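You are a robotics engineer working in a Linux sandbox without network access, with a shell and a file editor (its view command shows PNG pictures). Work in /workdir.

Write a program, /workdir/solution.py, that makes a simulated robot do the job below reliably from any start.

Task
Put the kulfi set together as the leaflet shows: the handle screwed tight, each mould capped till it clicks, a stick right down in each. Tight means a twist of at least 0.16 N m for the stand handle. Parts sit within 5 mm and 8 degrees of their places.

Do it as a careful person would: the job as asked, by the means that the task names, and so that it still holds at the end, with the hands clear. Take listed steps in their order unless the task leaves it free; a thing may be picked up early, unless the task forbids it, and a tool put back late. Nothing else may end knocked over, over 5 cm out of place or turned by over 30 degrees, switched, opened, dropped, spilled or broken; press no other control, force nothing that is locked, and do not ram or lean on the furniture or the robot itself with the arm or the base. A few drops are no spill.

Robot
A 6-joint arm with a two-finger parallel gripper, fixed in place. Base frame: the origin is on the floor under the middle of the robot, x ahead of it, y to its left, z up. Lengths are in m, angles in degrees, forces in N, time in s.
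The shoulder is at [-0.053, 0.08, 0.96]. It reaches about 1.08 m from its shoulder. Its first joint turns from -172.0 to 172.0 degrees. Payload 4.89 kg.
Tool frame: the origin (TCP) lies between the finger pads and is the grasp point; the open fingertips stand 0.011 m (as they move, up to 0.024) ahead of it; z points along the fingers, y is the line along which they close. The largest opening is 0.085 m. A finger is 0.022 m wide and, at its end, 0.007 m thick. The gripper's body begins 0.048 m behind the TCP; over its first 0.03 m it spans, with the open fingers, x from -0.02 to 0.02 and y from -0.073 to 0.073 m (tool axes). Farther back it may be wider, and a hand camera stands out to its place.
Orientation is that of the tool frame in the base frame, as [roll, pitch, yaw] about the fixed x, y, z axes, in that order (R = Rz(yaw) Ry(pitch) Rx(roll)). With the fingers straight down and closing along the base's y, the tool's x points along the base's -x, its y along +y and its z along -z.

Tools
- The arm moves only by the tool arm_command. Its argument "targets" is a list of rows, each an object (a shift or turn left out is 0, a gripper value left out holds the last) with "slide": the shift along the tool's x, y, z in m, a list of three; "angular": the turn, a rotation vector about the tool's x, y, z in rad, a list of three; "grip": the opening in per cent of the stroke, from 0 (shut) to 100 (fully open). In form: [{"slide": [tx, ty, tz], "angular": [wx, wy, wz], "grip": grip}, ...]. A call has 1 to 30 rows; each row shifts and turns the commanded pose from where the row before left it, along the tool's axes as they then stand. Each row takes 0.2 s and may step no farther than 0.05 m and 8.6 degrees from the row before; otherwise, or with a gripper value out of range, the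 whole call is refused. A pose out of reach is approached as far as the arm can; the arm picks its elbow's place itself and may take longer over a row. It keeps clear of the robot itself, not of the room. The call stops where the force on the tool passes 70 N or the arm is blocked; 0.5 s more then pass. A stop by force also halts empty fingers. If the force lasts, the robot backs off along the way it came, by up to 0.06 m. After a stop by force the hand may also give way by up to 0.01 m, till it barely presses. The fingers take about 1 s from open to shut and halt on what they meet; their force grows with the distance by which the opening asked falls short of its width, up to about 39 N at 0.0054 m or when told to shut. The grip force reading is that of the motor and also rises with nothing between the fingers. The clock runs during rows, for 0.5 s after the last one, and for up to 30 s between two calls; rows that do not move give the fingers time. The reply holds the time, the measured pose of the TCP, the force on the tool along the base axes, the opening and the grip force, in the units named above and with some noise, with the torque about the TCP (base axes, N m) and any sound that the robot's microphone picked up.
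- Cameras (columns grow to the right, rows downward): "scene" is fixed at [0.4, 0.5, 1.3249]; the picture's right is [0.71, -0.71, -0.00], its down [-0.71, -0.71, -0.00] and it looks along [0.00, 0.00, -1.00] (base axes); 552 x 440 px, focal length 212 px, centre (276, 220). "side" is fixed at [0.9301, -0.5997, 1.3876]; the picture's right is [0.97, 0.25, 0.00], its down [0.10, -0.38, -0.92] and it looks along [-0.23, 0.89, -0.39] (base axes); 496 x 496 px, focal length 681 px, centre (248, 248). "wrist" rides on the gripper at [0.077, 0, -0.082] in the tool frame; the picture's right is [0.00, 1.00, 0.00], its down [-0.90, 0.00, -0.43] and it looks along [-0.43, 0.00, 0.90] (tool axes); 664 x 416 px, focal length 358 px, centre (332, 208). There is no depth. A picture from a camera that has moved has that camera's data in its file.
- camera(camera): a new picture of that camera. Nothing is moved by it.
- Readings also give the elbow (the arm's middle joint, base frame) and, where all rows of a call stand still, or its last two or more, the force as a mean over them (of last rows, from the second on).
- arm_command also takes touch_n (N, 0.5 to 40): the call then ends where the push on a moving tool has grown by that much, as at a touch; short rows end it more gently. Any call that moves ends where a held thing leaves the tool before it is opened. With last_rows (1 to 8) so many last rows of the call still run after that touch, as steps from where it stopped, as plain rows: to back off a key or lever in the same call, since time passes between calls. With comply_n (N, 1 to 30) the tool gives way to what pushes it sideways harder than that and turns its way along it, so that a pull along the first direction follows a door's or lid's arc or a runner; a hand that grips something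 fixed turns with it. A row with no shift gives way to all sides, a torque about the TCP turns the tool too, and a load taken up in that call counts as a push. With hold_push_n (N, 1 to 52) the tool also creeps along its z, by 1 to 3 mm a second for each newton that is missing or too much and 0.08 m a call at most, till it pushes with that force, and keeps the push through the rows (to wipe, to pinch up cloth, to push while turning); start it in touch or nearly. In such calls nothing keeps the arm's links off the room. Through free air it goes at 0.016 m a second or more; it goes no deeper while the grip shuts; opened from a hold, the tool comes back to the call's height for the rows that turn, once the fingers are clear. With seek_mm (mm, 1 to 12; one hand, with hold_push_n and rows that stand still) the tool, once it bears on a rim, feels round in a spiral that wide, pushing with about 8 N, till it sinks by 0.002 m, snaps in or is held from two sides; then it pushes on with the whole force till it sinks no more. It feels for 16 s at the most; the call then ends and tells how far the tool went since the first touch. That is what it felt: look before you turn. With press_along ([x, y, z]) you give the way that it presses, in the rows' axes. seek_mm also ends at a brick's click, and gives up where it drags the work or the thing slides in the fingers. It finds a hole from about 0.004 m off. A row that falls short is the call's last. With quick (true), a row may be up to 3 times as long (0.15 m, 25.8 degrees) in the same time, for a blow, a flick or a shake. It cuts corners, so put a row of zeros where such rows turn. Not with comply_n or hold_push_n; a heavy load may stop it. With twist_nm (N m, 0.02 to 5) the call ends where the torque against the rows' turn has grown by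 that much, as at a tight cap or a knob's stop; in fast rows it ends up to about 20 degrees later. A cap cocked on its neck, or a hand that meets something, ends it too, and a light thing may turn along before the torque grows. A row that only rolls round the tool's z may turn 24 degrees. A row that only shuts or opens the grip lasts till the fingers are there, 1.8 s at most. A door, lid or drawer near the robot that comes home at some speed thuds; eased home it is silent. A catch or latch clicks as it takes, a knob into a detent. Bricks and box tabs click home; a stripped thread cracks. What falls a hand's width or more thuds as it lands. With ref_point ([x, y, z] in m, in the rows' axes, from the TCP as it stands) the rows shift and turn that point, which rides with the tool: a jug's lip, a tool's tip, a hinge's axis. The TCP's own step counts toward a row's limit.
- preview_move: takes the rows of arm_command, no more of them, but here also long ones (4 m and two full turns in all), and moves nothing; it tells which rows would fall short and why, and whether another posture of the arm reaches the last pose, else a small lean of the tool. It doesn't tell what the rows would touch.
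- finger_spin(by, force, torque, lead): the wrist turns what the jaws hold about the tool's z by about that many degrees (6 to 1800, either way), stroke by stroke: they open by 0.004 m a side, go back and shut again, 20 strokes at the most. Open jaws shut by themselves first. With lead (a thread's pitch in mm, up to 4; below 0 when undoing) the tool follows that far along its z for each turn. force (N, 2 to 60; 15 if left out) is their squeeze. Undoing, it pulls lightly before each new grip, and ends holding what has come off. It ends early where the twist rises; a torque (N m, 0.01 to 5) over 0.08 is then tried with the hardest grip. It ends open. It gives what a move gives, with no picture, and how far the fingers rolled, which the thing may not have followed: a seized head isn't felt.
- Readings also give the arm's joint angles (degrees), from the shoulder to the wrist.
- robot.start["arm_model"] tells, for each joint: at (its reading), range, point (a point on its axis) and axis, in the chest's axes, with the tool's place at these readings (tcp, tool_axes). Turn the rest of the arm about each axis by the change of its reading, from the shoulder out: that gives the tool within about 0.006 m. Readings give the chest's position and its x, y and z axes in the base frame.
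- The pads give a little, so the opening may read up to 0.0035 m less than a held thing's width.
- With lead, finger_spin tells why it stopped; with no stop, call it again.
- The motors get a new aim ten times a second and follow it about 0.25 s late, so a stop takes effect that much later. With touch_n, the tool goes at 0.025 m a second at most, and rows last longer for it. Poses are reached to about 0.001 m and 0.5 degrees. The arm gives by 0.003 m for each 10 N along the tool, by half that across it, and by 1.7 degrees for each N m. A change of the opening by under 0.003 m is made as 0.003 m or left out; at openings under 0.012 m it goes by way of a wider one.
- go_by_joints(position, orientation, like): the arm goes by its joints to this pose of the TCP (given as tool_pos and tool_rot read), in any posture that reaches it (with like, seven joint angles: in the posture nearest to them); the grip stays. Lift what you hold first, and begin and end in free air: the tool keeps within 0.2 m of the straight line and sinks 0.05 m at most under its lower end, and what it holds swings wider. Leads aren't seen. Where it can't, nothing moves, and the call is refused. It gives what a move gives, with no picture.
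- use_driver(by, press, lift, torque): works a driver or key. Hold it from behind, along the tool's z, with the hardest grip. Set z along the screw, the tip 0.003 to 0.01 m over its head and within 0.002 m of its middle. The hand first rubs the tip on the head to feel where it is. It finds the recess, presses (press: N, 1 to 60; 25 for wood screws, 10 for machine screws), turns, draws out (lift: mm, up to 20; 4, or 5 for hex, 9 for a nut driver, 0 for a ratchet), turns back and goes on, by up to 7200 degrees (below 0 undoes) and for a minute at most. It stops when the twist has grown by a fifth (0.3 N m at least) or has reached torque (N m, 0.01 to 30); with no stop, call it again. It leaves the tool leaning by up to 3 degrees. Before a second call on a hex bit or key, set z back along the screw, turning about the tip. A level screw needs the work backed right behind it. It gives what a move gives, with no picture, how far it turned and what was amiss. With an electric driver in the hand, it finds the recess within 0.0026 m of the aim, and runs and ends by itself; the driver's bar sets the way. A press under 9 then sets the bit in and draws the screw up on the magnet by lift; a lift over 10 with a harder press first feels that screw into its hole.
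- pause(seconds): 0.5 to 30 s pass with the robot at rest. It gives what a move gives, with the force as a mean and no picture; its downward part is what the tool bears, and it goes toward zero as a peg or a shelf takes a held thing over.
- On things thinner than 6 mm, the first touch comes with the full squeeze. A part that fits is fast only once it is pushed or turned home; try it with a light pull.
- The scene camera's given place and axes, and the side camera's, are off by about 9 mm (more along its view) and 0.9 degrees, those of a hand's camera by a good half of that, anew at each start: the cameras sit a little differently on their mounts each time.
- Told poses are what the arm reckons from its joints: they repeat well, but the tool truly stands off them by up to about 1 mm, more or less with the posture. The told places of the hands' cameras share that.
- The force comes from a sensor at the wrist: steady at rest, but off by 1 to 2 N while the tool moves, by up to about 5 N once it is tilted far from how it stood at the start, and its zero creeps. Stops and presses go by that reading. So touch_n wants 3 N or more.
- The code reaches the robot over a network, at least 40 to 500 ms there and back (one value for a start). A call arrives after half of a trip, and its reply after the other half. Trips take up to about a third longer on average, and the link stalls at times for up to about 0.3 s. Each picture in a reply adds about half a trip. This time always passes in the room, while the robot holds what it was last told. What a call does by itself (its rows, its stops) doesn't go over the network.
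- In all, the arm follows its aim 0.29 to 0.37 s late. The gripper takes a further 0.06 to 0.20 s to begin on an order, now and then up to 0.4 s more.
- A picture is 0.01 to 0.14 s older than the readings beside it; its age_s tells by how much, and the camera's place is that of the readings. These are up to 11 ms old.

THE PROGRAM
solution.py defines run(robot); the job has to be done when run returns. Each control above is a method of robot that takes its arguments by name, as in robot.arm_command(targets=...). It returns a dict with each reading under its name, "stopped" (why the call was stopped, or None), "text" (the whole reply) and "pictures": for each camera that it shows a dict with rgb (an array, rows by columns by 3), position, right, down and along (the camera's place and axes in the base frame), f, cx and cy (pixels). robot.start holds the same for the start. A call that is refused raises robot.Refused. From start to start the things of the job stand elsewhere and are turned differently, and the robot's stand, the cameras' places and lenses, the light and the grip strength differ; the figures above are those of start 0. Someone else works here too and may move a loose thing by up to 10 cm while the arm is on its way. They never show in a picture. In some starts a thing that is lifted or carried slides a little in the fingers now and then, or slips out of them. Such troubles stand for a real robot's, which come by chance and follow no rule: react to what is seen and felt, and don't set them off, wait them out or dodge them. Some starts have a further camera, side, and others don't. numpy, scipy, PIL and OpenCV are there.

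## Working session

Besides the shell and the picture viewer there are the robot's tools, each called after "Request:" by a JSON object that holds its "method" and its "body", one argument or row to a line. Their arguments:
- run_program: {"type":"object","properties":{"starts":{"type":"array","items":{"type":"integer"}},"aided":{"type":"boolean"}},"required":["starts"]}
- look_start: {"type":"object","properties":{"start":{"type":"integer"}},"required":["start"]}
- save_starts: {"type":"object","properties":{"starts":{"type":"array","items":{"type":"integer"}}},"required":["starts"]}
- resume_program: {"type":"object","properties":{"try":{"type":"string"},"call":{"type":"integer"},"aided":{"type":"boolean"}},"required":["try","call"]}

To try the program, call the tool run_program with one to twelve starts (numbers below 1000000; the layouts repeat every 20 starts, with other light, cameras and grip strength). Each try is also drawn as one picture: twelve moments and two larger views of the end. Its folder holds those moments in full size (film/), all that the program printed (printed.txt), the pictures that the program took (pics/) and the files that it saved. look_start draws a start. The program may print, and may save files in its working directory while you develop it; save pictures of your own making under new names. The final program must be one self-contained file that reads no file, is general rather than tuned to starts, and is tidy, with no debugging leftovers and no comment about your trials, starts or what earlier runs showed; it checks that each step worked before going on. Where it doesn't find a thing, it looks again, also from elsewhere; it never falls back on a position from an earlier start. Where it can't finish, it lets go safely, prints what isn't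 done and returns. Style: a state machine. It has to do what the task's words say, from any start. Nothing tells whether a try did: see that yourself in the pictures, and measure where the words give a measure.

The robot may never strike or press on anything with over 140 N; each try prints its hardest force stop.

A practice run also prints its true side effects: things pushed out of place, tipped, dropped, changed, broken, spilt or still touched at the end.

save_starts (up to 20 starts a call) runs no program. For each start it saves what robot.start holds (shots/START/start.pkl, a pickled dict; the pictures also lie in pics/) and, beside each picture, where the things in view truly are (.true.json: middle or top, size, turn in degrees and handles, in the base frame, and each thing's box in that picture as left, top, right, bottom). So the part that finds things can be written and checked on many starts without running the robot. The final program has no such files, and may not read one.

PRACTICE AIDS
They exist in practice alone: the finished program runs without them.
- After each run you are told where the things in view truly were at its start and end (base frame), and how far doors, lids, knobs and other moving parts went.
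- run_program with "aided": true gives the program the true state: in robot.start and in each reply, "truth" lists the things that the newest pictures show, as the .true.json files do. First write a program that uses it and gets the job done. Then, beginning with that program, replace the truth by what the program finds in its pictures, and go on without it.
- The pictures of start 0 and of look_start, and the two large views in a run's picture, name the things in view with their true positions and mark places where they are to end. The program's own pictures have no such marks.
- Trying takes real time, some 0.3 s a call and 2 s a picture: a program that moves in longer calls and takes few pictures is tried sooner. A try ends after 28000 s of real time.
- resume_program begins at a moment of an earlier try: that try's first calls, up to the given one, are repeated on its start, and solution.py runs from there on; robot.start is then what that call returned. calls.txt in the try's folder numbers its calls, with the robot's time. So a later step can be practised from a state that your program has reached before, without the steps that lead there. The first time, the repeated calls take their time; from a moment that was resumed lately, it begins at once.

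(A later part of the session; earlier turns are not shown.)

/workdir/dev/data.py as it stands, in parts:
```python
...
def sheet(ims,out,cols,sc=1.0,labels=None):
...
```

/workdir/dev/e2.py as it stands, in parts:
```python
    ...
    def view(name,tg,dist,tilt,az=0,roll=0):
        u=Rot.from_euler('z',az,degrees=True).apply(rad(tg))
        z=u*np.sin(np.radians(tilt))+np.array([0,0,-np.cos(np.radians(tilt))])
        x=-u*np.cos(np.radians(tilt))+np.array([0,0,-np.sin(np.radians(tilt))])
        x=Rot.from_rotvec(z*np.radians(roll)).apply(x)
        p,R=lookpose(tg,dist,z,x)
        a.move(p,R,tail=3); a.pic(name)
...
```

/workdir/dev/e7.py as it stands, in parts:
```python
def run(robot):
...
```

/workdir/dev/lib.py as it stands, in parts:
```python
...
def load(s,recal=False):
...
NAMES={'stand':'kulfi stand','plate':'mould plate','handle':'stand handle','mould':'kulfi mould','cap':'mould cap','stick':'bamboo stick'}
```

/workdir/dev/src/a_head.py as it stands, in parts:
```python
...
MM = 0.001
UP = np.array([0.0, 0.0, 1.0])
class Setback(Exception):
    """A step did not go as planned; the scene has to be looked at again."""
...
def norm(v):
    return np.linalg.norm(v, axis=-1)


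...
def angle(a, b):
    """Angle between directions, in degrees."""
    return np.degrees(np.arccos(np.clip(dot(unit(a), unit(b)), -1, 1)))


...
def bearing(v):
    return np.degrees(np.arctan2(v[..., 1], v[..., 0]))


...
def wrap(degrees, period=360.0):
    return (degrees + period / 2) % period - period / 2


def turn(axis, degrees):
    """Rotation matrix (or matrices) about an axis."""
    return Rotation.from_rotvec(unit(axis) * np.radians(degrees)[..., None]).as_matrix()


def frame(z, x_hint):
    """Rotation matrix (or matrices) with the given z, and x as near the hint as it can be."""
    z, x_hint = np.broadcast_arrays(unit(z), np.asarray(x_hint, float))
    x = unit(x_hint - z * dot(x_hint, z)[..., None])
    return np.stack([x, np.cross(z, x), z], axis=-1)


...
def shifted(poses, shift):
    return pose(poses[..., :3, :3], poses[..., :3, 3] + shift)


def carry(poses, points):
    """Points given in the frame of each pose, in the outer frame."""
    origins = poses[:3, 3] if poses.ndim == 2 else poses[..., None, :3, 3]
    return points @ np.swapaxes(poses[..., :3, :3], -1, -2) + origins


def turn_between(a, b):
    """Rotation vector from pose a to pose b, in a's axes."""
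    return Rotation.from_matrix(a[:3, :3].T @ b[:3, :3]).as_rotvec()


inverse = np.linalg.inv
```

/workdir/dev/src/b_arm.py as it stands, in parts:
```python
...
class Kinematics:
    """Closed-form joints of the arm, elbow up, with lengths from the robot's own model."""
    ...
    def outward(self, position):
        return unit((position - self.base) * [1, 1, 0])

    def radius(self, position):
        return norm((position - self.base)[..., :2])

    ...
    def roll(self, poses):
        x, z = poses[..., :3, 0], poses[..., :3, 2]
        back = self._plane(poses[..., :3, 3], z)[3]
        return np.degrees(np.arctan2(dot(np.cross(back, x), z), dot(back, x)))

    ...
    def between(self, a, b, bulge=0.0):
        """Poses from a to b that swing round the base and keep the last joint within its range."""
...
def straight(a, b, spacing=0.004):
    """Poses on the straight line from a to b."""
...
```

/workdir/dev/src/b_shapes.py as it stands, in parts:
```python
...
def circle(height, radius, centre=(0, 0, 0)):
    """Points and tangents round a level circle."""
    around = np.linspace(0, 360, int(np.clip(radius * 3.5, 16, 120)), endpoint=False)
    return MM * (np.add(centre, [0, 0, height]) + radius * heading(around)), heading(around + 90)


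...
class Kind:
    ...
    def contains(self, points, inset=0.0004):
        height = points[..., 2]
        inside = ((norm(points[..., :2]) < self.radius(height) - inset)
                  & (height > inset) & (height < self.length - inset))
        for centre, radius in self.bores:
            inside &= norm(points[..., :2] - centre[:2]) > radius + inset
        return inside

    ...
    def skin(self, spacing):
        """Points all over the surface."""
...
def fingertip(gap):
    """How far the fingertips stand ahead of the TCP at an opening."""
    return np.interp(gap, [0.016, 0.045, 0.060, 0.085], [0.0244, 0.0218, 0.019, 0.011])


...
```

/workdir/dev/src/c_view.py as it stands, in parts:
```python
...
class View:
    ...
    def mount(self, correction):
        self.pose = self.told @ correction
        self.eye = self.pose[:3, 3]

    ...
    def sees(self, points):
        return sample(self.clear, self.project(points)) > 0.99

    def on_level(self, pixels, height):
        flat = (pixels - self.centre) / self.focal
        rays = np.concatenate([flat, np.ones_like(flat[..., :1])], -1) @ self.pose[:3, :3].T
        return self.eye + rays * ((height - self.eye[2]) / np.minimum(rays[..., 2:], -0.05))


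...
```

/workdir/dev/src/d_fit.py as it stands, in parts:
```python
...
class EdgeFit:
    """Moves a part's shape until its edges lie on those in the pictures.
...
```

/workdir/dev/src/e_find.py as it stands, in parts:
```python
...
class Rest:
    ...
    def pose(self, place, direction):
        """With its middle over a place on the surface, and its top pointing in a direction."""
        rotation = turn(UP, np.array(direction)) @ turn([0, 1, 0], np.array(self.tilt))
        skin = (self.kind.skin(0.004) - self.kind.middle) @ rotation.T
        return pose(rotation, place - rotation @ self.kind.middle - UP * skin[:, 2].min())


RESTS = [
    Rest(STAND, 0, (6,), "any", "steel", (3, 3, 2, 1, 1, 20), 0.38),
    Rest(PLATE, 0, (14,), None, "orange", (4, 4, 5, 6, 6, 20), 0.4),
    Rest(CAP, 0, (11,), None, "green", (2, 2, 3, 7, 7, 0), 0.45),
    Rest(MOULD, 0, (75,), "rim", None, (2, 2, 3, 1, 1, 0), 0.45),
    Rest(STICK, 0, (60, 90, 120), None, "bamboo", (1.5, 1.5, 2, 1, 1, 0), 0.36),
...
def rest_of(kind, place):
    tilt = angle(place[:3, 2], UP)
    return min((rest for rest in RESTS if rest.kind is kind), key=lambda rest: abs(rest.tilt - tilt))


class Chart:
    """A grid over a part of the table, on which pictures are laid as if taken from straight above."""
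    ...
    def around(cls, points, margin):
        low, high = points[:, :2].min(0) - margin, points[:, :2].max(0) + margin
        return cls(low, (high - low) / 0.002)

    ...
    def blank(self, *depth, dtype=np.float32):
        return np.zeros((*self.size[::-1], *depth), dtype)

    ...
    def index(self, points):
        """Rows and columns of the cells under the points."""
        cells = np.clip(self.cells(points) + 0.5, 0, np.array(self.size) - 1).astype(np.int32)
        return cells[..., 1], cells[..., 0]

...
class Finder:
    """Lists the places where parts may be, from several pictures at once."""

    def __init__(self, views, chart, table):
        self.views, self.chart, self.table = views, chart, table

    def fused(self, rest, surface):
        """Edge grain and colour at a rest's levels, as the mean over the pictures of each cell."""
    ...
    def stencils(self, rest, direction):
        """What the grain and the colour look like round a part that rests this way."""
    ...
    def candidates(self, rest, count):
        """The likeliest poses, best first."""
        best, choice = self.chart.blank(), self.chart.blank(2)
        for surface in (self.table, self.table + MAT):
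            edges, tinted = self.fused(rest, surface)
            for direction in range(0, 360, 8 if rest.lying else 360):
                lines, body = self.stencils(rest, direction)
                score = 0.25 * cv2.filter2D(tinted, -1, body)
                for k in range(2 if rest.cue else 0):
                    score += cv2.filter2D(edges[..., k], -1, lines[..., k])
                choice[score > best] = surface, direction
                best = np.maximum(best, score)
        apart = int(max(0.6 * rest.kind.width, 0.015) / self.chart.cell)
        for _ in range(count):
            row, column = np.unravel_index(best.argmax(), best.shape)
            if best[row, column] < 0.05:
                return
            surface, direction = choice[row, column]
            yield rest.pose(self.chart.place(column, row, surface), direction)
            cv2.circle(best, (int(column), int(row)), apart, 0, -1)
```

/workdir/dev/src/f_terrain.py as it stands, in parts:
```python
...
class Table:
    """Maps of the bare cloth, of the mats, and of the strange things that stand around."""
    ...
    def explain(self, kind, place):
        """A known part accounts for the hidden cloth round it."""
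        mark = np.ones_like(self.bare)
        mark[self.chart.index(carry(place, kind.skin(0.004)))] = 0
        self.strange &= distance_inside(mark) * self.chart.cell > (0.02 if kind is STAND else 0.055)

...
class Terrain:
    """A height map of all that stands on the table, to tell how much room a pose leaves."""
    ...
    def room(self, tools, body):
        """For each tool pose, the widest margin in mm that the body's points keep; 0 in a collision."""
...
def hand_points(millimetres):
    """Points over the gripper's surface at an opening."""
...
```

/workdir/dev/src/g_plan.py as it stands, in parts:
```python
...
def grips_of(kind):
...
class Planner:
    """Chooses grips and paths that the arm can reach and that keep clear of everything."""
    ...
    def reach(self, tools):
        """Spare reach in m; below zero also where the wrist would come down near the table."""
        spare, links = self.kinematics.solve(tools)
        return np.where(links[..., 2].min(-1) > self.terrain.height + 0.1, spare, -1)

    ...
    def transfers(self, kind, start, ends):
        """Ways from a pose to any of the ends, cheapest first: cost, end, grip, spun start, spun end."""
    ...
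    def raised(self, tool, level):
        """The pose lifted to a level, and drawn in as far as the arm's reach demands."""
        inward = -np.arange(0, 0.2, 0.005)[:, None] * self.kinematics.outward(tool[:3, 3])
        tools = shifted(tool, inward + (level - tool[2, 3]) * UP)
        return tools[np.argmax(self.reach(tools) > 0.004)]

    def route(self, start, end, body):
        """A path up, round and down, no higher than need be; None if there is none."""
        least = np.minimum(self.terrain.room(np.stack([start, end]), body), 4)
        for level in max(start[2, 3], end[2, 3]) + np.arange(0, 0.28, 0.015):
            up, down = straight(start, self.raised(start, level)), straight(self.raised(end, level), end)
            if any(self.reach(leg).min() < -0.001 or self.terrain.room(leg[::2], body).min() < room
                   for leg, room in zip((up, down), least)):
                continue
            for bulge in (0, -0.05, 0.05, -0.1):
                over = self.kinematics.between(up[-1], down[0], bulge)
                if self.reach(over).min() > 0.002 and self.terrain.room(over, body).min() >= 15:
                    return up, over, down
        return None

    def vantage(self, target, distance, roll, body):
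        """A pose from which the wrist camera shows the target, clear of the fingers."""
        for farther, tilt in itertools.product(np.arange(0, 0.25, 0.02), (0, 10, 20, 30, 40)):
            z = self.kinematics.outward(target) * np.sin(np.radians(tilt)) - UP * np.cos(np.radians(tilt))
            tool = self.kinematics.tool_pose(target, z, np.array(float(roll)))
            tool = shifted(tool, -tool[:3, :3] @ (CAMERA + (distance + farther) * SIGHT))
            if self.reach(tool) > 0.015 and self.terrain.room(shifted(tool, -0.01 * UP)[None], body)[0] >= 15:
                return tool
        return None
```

```bash
cd /workdir/dev; python - <<'E'
import re
p='src/e_find.py'; s=open(p).read()
s=s.replace('''    def __init__(self, views, chart, table):
        self.views, self.chart, self.table = views, chart, table
''','''    def __init__(self, views, chart, surfaces):
        self.views, self.chart, self.surfaces = views, chart, surfaces
''').replace("for surface in (self.table, self.table + MAT):","for surface in self.surfaces:")
open(p,'w').write(s)
p='src/g_plan.py'; s=open(p).read()
a=s.index("    def route(self, start, end, body):"); b=s.index("    def vantage(")
s=s[:a]+'''    def free(self, path, body, room):
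        return self.reach(path).min() > -0.001 and self.terrain.room(path, body).min() >= room

    def route(self, start, end, body, end_body):
        """A path up, round and down, no higher than need be; None if there is none.

        The fingers take their new opening before the last leg.
        """
        start_room = min(self.terrain.room(start[None], body)[0], 4)
        end_room = np.clip(self.terrain.room(end[None], end_body)[0], 1, 4)
        if body is end_body and norm((end - start)[:3, 3]) < 0.1 and norm(turn_between(start, end)) < 0.3:
            if self.free(straight(start, end), body, min(start_room, end_room)):
                return [straight(start, end)]
        for level in max(start[2, 3], end[2, 3]) + np.arange(0, 0.28, 0.015):
            up, down = straight(start, self.raised(start, level)), straight(self.raised(end, level), end)
            if self.free(up, body, start_room) and self.free(down, end_body, end_room):
                for bulge in (0, 0.05, -0.04):
                    over = self.kinematics.between(up[-1], down[0], bulge)
                    if self.free(over, body, 15):
                        return [up, over, down]
        return None

'''+s[b:]
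open(p,'w').write(s)
E
cat > src/h_world.py <<'E'
# ---------------------------------------------------------------- what is where

@dataclass
class Seat:
    """How a kind of part goes into the set; lengths in m."""
    count: int
    support: Kind       # the part that it goes on or into
    height: float       # of its foot over the support's foot
    depth: float        # from where it first can touch down to its seat
    hover: float        # the gap over that first touch at which the camera sees both parts
    slack: float        # how far short of its seat it may stop and still be in


SEATS = {
    PLATE: Seat(1, STAND, 0.042, 0.031, 0.045, 0.005),
    HANDLE: Seat(1, PLATE, 0.023, 0.008, 0.020, 0.004),
    MOULD: Seat(6, PLATE, -0.035, 0.039, 0.020, 0.010),
    CAP: Seat(6, MOULD, 0.067, 0.008, 0.060, 0.0045),
    STICK: Seat(6, CAP, -0.0635, 0.0855, 0.015, 0.005),
}
COUNTS = {STAND: 1, **{kind: seat.count for kind, seat in SEATS.items()}}
THREAD = 0.005      # how far the handle sinks as it is screwed on


@dataclass(eq=False)
class Part:
    kind: Kind
    pose: np.ndarray
    slot: int = None            # which of its kind's places in the set it has taken
    fast: bool = False          # screwed tight, or clicked
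    in_hand: np.ndarray = None  # its pose in the tool's frame, while it is held

    @property
    def middle(self):
        return carry(self.pose, self.kind.middle)

    def overlaps(self, other):
        if self.kind is other.kind and norm(self.middle - other.middle) < 0.004 + 0.5 * self.kind.width:
            return True
        return any(b.kind.contains(carry(inverse(b.pose) @ a.pose, a.kind.skin(0.004)), 0.0025).any()
                   for a, b in ((self, other), (other, self)))


class World:
    """The parts and the table as the wrist camera has shown them."""

    def __init__(self, height):
        self.height = height
        self.mount = self.white = self.table = None
        self.parts = []
        self.block = np.zeros((0, 3))

    def of(self, kind):
        return [part for part in self.parts if part.kind is kind]

    def loose(self, kind):
        return [part for part in self.of(kind) if part.slot is None]

    def seated(self, kind, slot=0):
        return next((part for part in self.of(kind) if part.slot == slot), None)

    def missing(self):
        return [kind for kind, count in COUNTS.items() if len(self.of(kind)) < count]

    @property
    def anchor(self):
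        """The part by which the whole set is followed."""
        return self.seated(PLATE) or self.seated(STAND)

    def support(self, kind, slot):
        under = SEATS[kind].support
        return self.seated(under, slot if COUNTS[under] > 1 else 0)

    def goal(self, kind, slot):
        support = self.support(kind, slot).pose
        aside = MM * HOLES[slot] * (kind is MOULD)
        return pose(frame(UP, support[:3, 0]), carry(support, aside) + SEATS[kind].height * UP)

    def open_slots(self, kind):
        return [slot for slot in range(COUNTS[kind])
                if kind in SEATS and self.support(kind, slot) and not self.seated(kind, slot)]

    def terrain(self, *without):
        standing = [part for part in self.parts if part.in_hand is None and part not in without]
        return Terrain(self.table, standing, self.block)

    def develop(self, view):
        view.mount(self.mount)
        view.develop(self.white)

    def fit(self, part, views, spread, axes=None, pivot=None):
        """The part's pose by these pictures and its score, which is None if they hardly show it."""
        points = carry(part.pose, part.kind.skin(0.012))
        views = sorted((view for view in views if view.sees(points).mean() > 0.15),
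                       key=lambda view: norm(view.eye - part.middle) / view.sees(points).mean())[:6]
        blockers = [other for other in self.parts if other is not part
                    and norm((other.middle - part.middle)[:2]) < 0.12 + other.kind.width / 2]
        if axes is None:
            axes = turn(UP, bearing(part.pose[:3, 2]))
        fit = EdgeFit(part.kind, views, spread, axes, blockers, pivot)
        place, score = fit.run(part.pose)
        return place, (score if fit.count >= 25 else None)

    def put(self, part, place):
        """Notes a part's new pose; the rest of the set goes along with its anchor."""
        if part is self.anchor:
            motion = place @ inverse(part.pose)
            for other in self.parts:
                if other.slot is not None and other is not part:
                    other.pose = motion @ other.pose
        part.pose = place

    def refit(self, part, views):
        """Whether the part is about where it was thought to be; None if the pictures can't tell."""
        rest = rest_of(part.kind, part.pose)
        spread = np.array(rest.spread, float)
        if len(views) == 1:
            spread = np.minimum(spread, (2, 2, 0.3, 1, 1, 2))
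        if part.slot is not None:
            spread = np.minimum(spread, (2, 2, 1.5, 0.2, 0.2, 20))
        place, score = self.fit(part, views, spread)
        LOG("refit", part.kind.name, part.slot, len(views), score, (place - part.pose)[:3, 3] / MM, np.degrees(turn_between(part.pose, place)))  # DEV
        if score is None:
            return None
        if score >= rest.least:
            self.put(part, place)
        return score >= rest.least

    def refit_held(self, part, view):
        """Finds how the part sits in the fingers now."""
        part.pose = view.tool @ part.in_hand
        pads = carry(inverse(part.in_hand), (fingertip(view.gap) - 0.008) * UP)
        fits = [self.fit(part, [view], spread, view.tool[:3, :3], pads)
                for spread in ((1.5, 0.4, 0.7, 0.5, 2, 1.5), (3, 0.4, 5, 1, 8, 4))]
        (near, near_score), (far, far_score) = [(place, score or 0) for place, score in fits]
        part.pose = far if far_score > near_score + 0.06 else near
        LOG("held", part.kind.name, near_score, far_score, (inverse(view.tool) @ part.pose - part.in_hand)[:3, 3] / MM, np.degrees(turn_between(view.tool @ part.in_hand, part.pose)))  # DEV
        if max(near_score, far_score) < 0.25:
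            raise Setback(f"the {part.kind.name} is not seen where the fingers should hold it")
        part.in_hand = inverse(view.tool) @ part.pose

    def search(self, kind, views, chart):
        """Adds the missing parts of a kind that the pictures show, be it in the set or on the table."""
        for slot in self.open_slots(kind):
            part = Part(kind, self.goal(kind, slot), slot)
            if len(self.of(kind)) < COUNTS[kind] and self.refit(part, views):
                self.parts.append(part)
        wanted = COUNTS[kind] - len(self.of(kind))
        finder = Finder(views, chart, [self.height, self.height + MAT])
        found, chosen = [], []
        for rest in RESTS:
            if rest.kind is not kind or sum(margin > 0.08 for margin, _ in chosen) >= wanted:
                continue
            for guess in finder.candidates(rest, COUNTS[kind] + 5):
                part = Part(kind, guess)
                if not any(part.overlaps(other) for other in self.parts):
                    part.pose, score = self.fit(part, views, rest.spread)
                    if (score or 0) >= rest.least:
                        found.append((score - rest.least, part))
            chosen = []
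            for margin, part in sorted(found, key=lambda entry: -entry[0]):
                if not any(part.overlaps(other) for other in self.parts + [p for _, p in chosen]):
                    chosen.append((margin, part))
        LOG("search", kind.name, wanted, [(round(margin, 2), round(angle(p.pose[:3, 2], UP)), p.middle) for margin, p in chosen])  # DEV
        for _, part in chosen[:wanted]:
            part.slot = 0 if kind is STAND else None
            self.parts.append(part)

    def follow_set(self, views, chart):
        """Finds the set again after it was moved; tells whether it did."""
        anchor = self.anchor
        rest = rest_of(anchor.kind, anchor.pose)
        for guess in Finder(views, chart, [anchor.pose[2, 3]]).candidates(rest, 3):
            before = anchor.pose
            self.put(anchor, shifted(before, (guess - before)[:3, 3] * [1, 1, 0]))
            if self.refit(anchor, views):
                return True
            self.put(anchor, before)
        return False

    def update(self, views, chart):
        """Refits what is known, forgets what is gone, and looks for what is missing."""
        if self.anchor and self.refit(self.anchor, views) is False and not self.follow_set(views, chart):
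            self.parts = [part for part in self.parts if part.slot is None]
        for part in list(self.parts):
            if part.slot is None and self.refit(part, views) is False:
                self.parts.remove(part)
        for kind in self.missing():
            self.search(kind, views, chart)
        sticks = [part.middle for part in self.loose(STICK) if part.pose[2, 2] > 0.9]
        if len(sticks) == COUNTS[STICK]:
            self.block = stick_block(np.array(sticks), self.height)

    def chart_table(self, views, chart, base):
        self.table = Table(views, chart, self.height, base)
        for part in self.parts:
            self.table.explain(part.kind, part.pose)


def stick_block(sticks, table):
    """Points over the top of the block that the sticks stand in."""
    centre, size, direction = cv2.minAreaRect(np.float32(sticks[:, :2] / MM))
    x, y = np.meshgrid(*(np.arange(-side / 2 - 14, side / 2 + 14, 0.7) for side in size))
    top = np.column_stack([x.ravel(), y.ravel(), np.full(x.size, 38)])
    return MM * (top @ turn(UP, np.array(direction)).T + [*centre, 0]) + table * UP


E
cat > t12.py <<'E'
from lib import *
np.set_printoptions(suppress=True,linewidth=250,precision=3)
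import builtins
verbose=len(sys.argv)>2
builtins.LOG=(lambda *a:print('   ',*a)) if verbose else (lambda *a:None)
for s in eval(sys.argv[1]):
    V,h,T,M,st=load(s); kin=Kinematics(st); vs=[v for v in V if v.tag.startswith('survey')]
    t=time.time(); W=World(h); chart=Chart.around(np.array([v.on_level(v.centre,h) for v in vs]),0.3)
    W.update(vs,chart); t1=time.time()-t; W.chart_table(vs,chart,kin.base)
    out=[]
    for k in COUNTS:
        L=T[NAMES[k.name]]
        out.append(f"{k.name} {len(W.of(k))} "+','.join(f"{min(norm((p.middle-t['centre'])[:2]) for t in L)*1000:.0f}" for p in W.of(k) if k is not CAP))
    print(s,chart.size,f"{t1:.0f}s {time.time()-t-t1:.0f}s",' | '.join(out),flush=True)
    pickle.dump(([(p.kind.name,p.pose,p.slot) for p in W.parts],W.table.__dict__|{'chart':chart.__dict__},W.block,h),open(f'/workdir/v/w{s}.pkl','wb'))
E
export OMP_NUM_THREADS=1 OPENBLAS_NUM_THREADS=1; python t12.py [100] v
```

```text
    search stand 1 [(np.float64(0.25), 0, array([0.581, 0.656, 0.796]))]
    refit plate 0 10 0.0383906749386543 [-3.55   0.454  0.781] [-0.023 -0.021 22.23 ]
    search plate 1 [(np.float64(0.33), 10, array([0.219, 0.87 , 0.784]))]
    search handle 1 [(np.float64(0.2), 88, array([0.403, 0.8  , 0.78 ]))]
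    search mould 6 [(np.float64(0.3), 0, array([0.705, 0.271, 0.805])), (np.float64(0.3), 0, array([0.755, 0.323, 0.805])), (np.float64(0.29), 0, array([0.758, 0.22 , 0.805])), (np.float64(0.27), 0, array([0.824, 0.371, 0.805])), (np.float64(0.26), 0, array([0.815, 0.248, 0.805])), (np.float64(0.14), 84, array([0.935, 0.358, 0.775]))]
    search cap 6 [(np.float64(0.27), 0, array([0.652, 0.322, 0.779])), (np.float64(0.25), 1, array([0.598, 0.373, 0.779])), (np.float64(0.24), 1, array([0.648, 0.425, 0.779])), (np.float64(0.23), 1, array([0.702, 0.374, 0.779])), (np.float64(0.22), 1, array([0.698, 0.477, 0.779])), (np.float64(0.2), 1, array([0.752, 0.426, 0.779]))]
    search stick 6 [(np.float64(0.22), 0, array([0.305, 0.684, 0.83 ])), (np.float64(0.21), 0, array([0.363, 0.74 , 0.829])), (np.float64(0.18), 0, array([0.334, 0.712, 0.83 ])), (np.float64(0.17), 0, array([0.389, 0.712, 0.83 ])), (np.float64(0.16), 0, array([0.332, 0.657, 0.822])), (np.float64(0.14), 0, array([0.36 , 0.685, 0.83 ]))]
100 (713, 622) 15s 1s stand 1 1 | plate 1 1 | handle 1 1 | mould 6 1,1,1,0,1,0 | cap 6  | stick 6 0,0,0,0,1,1
```

```bash
cd /workdir/dev; python - <<'E'
p='src/h_world.py'; s=open(p).read()
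old=s[s.index("            for guess in finder.candidates(rest, COUNTS[kind] + 5):"):s.index("            chosen = []\n            for margin")]
new='''            guesses = finder.candidates(rest, COUNTS[kind] + 5)
            for (place, direction), surface in itertools.product(guesses, finder.surfaces):
                part = Part(kind, rest.pose(place + surface * UP, direction))
                if not any(part.overlaps(other) for other in self.parts):
                    part.pose, score = self.fit(part, views, rest.spread)
                    if (score or 0) >= rest.least:
                        found.append((score - rest.least, part))
'''
s=s.replace(old,new)
s=s.replace('''        for guess in Finder(views, chart, [anchor.pose[2, 3]]).candidates(rest, 3):
            before = anchor.pose
            self.put(anchor, shifted(before, (guess - before)[:3, 3] * [1, 1, 0]))
''','''        before = anchor.pose
        for place, _ in Finder(views, chart, [before[2, 3]]).candidates(rest, 3):
            self.put(anchor, pose(before[:3, :3], place + before[2, 3] * UP))
''')
open(p,'w').write(s)
p='src/e_find.py'; s=open(p).read()
a=s.index('        """The likeliest poses, best first."""')
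s=s[:a]+'''        """The likeliest places and directions, best first."""
        best, choice = self.chart.blank(), self.chart.blank()
        for surface in self.surfaces:
            edges, tinted = self.fused(rest, surface)
            for direction in range(0, 360, 8 if rest.lying else 360):
                lines, body = self.stencils(rest, direction)
                score = 0.25 * cv2.filter2D(tinted, -1, body)
                for k in range(2 if rest.cue else 0):
                    score += cv2.filter2D(edges[..., k], -1, lines[..., k])
                choice[score > best] = direction
                best = np.maximum(best, score)
        apart = int(max(0.6 * rest.kind.width, 0.015) / self.chart.cell)
        for _ in range(count):
            row, column = np.unravel_index(best.argmax(), best.shape)
            if best[row, column] < 0.05:
                return
            yield self.chart.place(column, row, 0), float(choice[row, column])
            cv2.circle(best, (int(column), int(row)), apart, 0, -1)


'''
open(p,'w').write(s)
E
sed -i 's/norm((p.middle-t\[.centre.\])\[:2\])/norm(p.middle-t["centre"])/' t12.py
export OMP_NUM_THREADS=1 OPENBLAS_NUM_THREADS=1; (python t12.py 'range(100,110)' > /tmp/a.txt &  python t12.py 'range(110,120)' > /tmp/b.txt; wait); cat /tmp/a.txt /tmp/b.txt
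```

```text
100 (713, 622) 18s 1s stand 1 1 | plate 1 1 | handle 1 1 | mould 6 1,1,1,1,1,1 | cap 6  | stick 6 1,0,1,0,1,1
101 (714, 620) 18s 1s stand 1 1 | plate 1 1 | handle 1 1 | mould 6 1,1,1,1,1,1 | cap 6  | stick 6 1,1,1,0,1,1
102 (720, 628) 12s 1s stand 1 1 | plate 1 1 | handle 1 1 | mould 6 1,1,1,1,1,1 | cap 6  | stick 6 1,0,0,0,0,0
103 (715, 628) 18s 1s stand 1 1 | plate 1 2 | handle 1 1 | mould 6 1,1,1,1,1,1 | cap 6  | stick 6 1,1,1,1,1,1
104 (717, 625) 26s 1s stand 1 2 | plate 1 2 | handle 1 1 | mould 4 2,2,2,1 | cap 4  | stick 6 2,2,2,2,2,2
105 (715, 624) 17s 1s stand 1 1 | plate 1 0 | handle 1 1 | mould 5 0,0,1,1,0 | cap 6  | stick 6 0,0,1,0,0,1
106 (715, 622) 17s 1s stand 1 2 | plate 1 2 | handle 1 2 | mould 6 1,1,1,1,2,2 | cap 6  | stick 6 2,2,2,2,2,2
107 (713, 620) 22s 1s stand 1 1 | plate 1 1 | handle 1 2 | mould 4 1,1,1,1 | cap 4  | stick 6 1,1,1,1,1,1
108 (717, 625) 11s 1s stand 1 0 | plate 1 1 | handle 1 1 | mould 6 1,1,1,0,0,1 | cap 6  | stick 6 1,1,1,1,1,0
109 (721, 627) 23s 1s stand 1 1 | plate 1 2 | handle 1 1 | mould 4 1,1,1,1 | cap 5  | stick 6 1,1,1,1,1,1
110 (715, 623) 13s 1s stand 1 1 | plate 1 1 | handle 1 1 | mould 6 2,1,2,1,1,1 | cap 6  | stick 6 2,2,1,2,2,2
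111 (717, 625) 18s 1s stand 1 2 | plate 1 1 | handle 1 1 | mould 6 2,2,2,2,2,2 | cap 6  | stick 6 32,2,1,2,2,1
112 (709, 625) 17s 1s stand 1 1 | plate 1 0 | handle 1 1 | mould 6 1,1,1,1,1,1 | cap 6  | stick 6 0,1,0,0,1,1
113 (712, 621) 25s 1s stand 1 2 | plate 1 2 | handle 1 1 | mould 5 1,2,2,2,2 | cap 5  | stick 6 1,1,1,2,1,2
114 (712, 620) 13s 1s stand 1 2 | plate 1 2 | handle 1 1 | mould 6 2,2,2,2,2,2 | cap 6  | stick 6 2,2,2,2,2,1
115 (717, 626) 17s 1s stand 1 2 | plate 1 2 | handle 1 2 | mould 6 2,2,2,2,2,1 | cap 6  | stick 6 2,2,1,2,2,2
116 (719, 627) 11s 1s stand 1 3 | plate 1 3 | handle 1 3 | mould 6 2,2,3,3,3,3 | cap 6  | stick 6 3,3,3,3,3,3
117 (717, 624) 18s 1s stand 1 2 | plate 1 2 | handle 1 1 | mould 6 2,1,2,1,2,1 | cap 6  | stick 6 2,1,2,2,2,1
118 (709, 621) 23s 1s stand 1 1 | plate 1 1 | handle 1 2 | mould 6 1,1,1,1,1,2 | cap 5  | stick 6 2,1,1,1,1,1
119 (715, 624) 11s 1s stand 1 1 | plate 1 1 | handle 1 1 | mould 6 1,1,1,1,1,0 | cap 6  | stick 6 1,1,1,0,1,1
```

```bash
cd /workdir/dev; cat >> lib.py <<'E'
import builtins
builtins.LOG=lambda *a:None
np.set_printoptions(suppress=True,linewidth=250,precision=3)
KINDS={k.name:k for k in COUNTS}
def world_of(s):
    parts,tb,block,h=pickle.load(open(f'/workdir/v/w{s}.pkl','rb')); W=World(h); W.block=block
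    W.parts=[Part(KINDS[n],P,sl) for n,P,sl in parts]
    W.table=Table.__new__(Table); W.table.__dict__=tb; c=Chart.__new__(Chart); c.__dict__=tb['chart']; W.table.chart=c
    return W,Kinematics(pickle.load(open(f'/workdir/shots/{s%20}/start.pkl','rb')))
E
cat > t13.py <<'E'
from lib import *
def desc(pl,part,way):
    cost,n,g,spin,end=way; a=part.pose@spin@g.tool; b=end@g.tool
    return f"c{cost:.1f} end{n} w{g.width*1000:.0f} p{angle(g.tool[:3,2],-UP):.0f} tilt {angle(a[:3,2],-UP):.0f}>{angle(b[:3,2],-UP):.0f} sl{abs(a[2,1]):.2f} roll {pl.kinematics.roll(a):.0f}>{pl.kinematics.roll(b):.0f}"
for s in eval(sys.argv[1]):
    W,kin=world_of(s); st=W.anchor; r=kin.radius(st.middle)
    if r>0.86: st.pose=shifted(st.pose,-(r-0.86)*kin.outward(st.middle))
    out=[f"{s} r{r:.2f}"]; t=time.time()
    for kind in SEATS:
        worst=None
        while W.loose(kind):
            part=min(W.loose(kind),key=lambda p:(p.pose[2,2]>.5,norm(p.middle-st.middle)))
            pl=Planner(kin,W.terrain(part)); slots=W.open_slots(kind)
            ways=pl.transfers(kind,part.pose,[(W.goal(kind,k),0) for k in slots])
            if not ways: out.append(f"{kind.name} NONE r{kin.radius(part.middle):.2f} d{wrap(bearing(part.pose[:3,2])-bearing(part.middle-kin.base)):.0f}"); part.slot=slots[0]; part.pose=W.goal(kind,slots[0]); continue
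            d=(ways[0][0],kind.name+' '+desc(pl,part,ways[0]))
            if part.pose[2,2]<.5: out.append(d[1])
            elif worst is None or d>worst: worst=d
            part.slot=slots[ways[0][1]]; part.pose=W.goal(kind,part.slot)
        if worst and worst[0]>2.5: out.append(worst[1])
    print(' | '.join(out),f"{time.time()-t:.0f}s",flush=True)
E
export OMP_NUM_THREADS=1 OPENBLAS_NUM_THREADS=1; python - <<'E'
import os; os.chdir('/workdir/dev')
from lib import *
for k in COUNTS: t=time.time(); print(k.name,len(grips_of(k)),time.time()-t)
print(len(hand_points(50)))
W,kin=world_of(100)
t=time.time(); T=W.terrain(); print('terrain',time.time()-t,T.maps[0].shape)
ims=[]
for s in (100,104,111,117):
    W,kin=world_of(s); T=W.terrain(); im=cv2.applyColorMap(np.uint8(np.clip(T.maps[0].astype(int)*2,0,255)),cv2.COLORMAP_TURBO)[...,::-1].copy()
    top=cv2.resize(W.table.top,T.chart.size)>0; im[~top]//=2
    ims.append(im[::-1][100:1150,100:1300])
sheet(ims,'/workdir/v/s.png',2,0.5)
E
timeout 500 python t13.py [100]
```

```text
stand 15 0.005440473556518555
plate 15 0.01148366928100586
handle 159 0.025389909744262695
mould 33 0.007064342498779297
cap 40 0.00966954231262207
stick 25 0.005852222442626953
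2956
terrain 0.06492114067077637 (1244, 1426)
100 r0.84 | handle c3.4 end0 w10 p70 tilt 18>70 sl0.00 roll -125>-16 | mould NONE r0.95 d21 | mould c3.5 end0 w42 p10 tilt 10>10 sl0.00 roll -3>-20 4s
```

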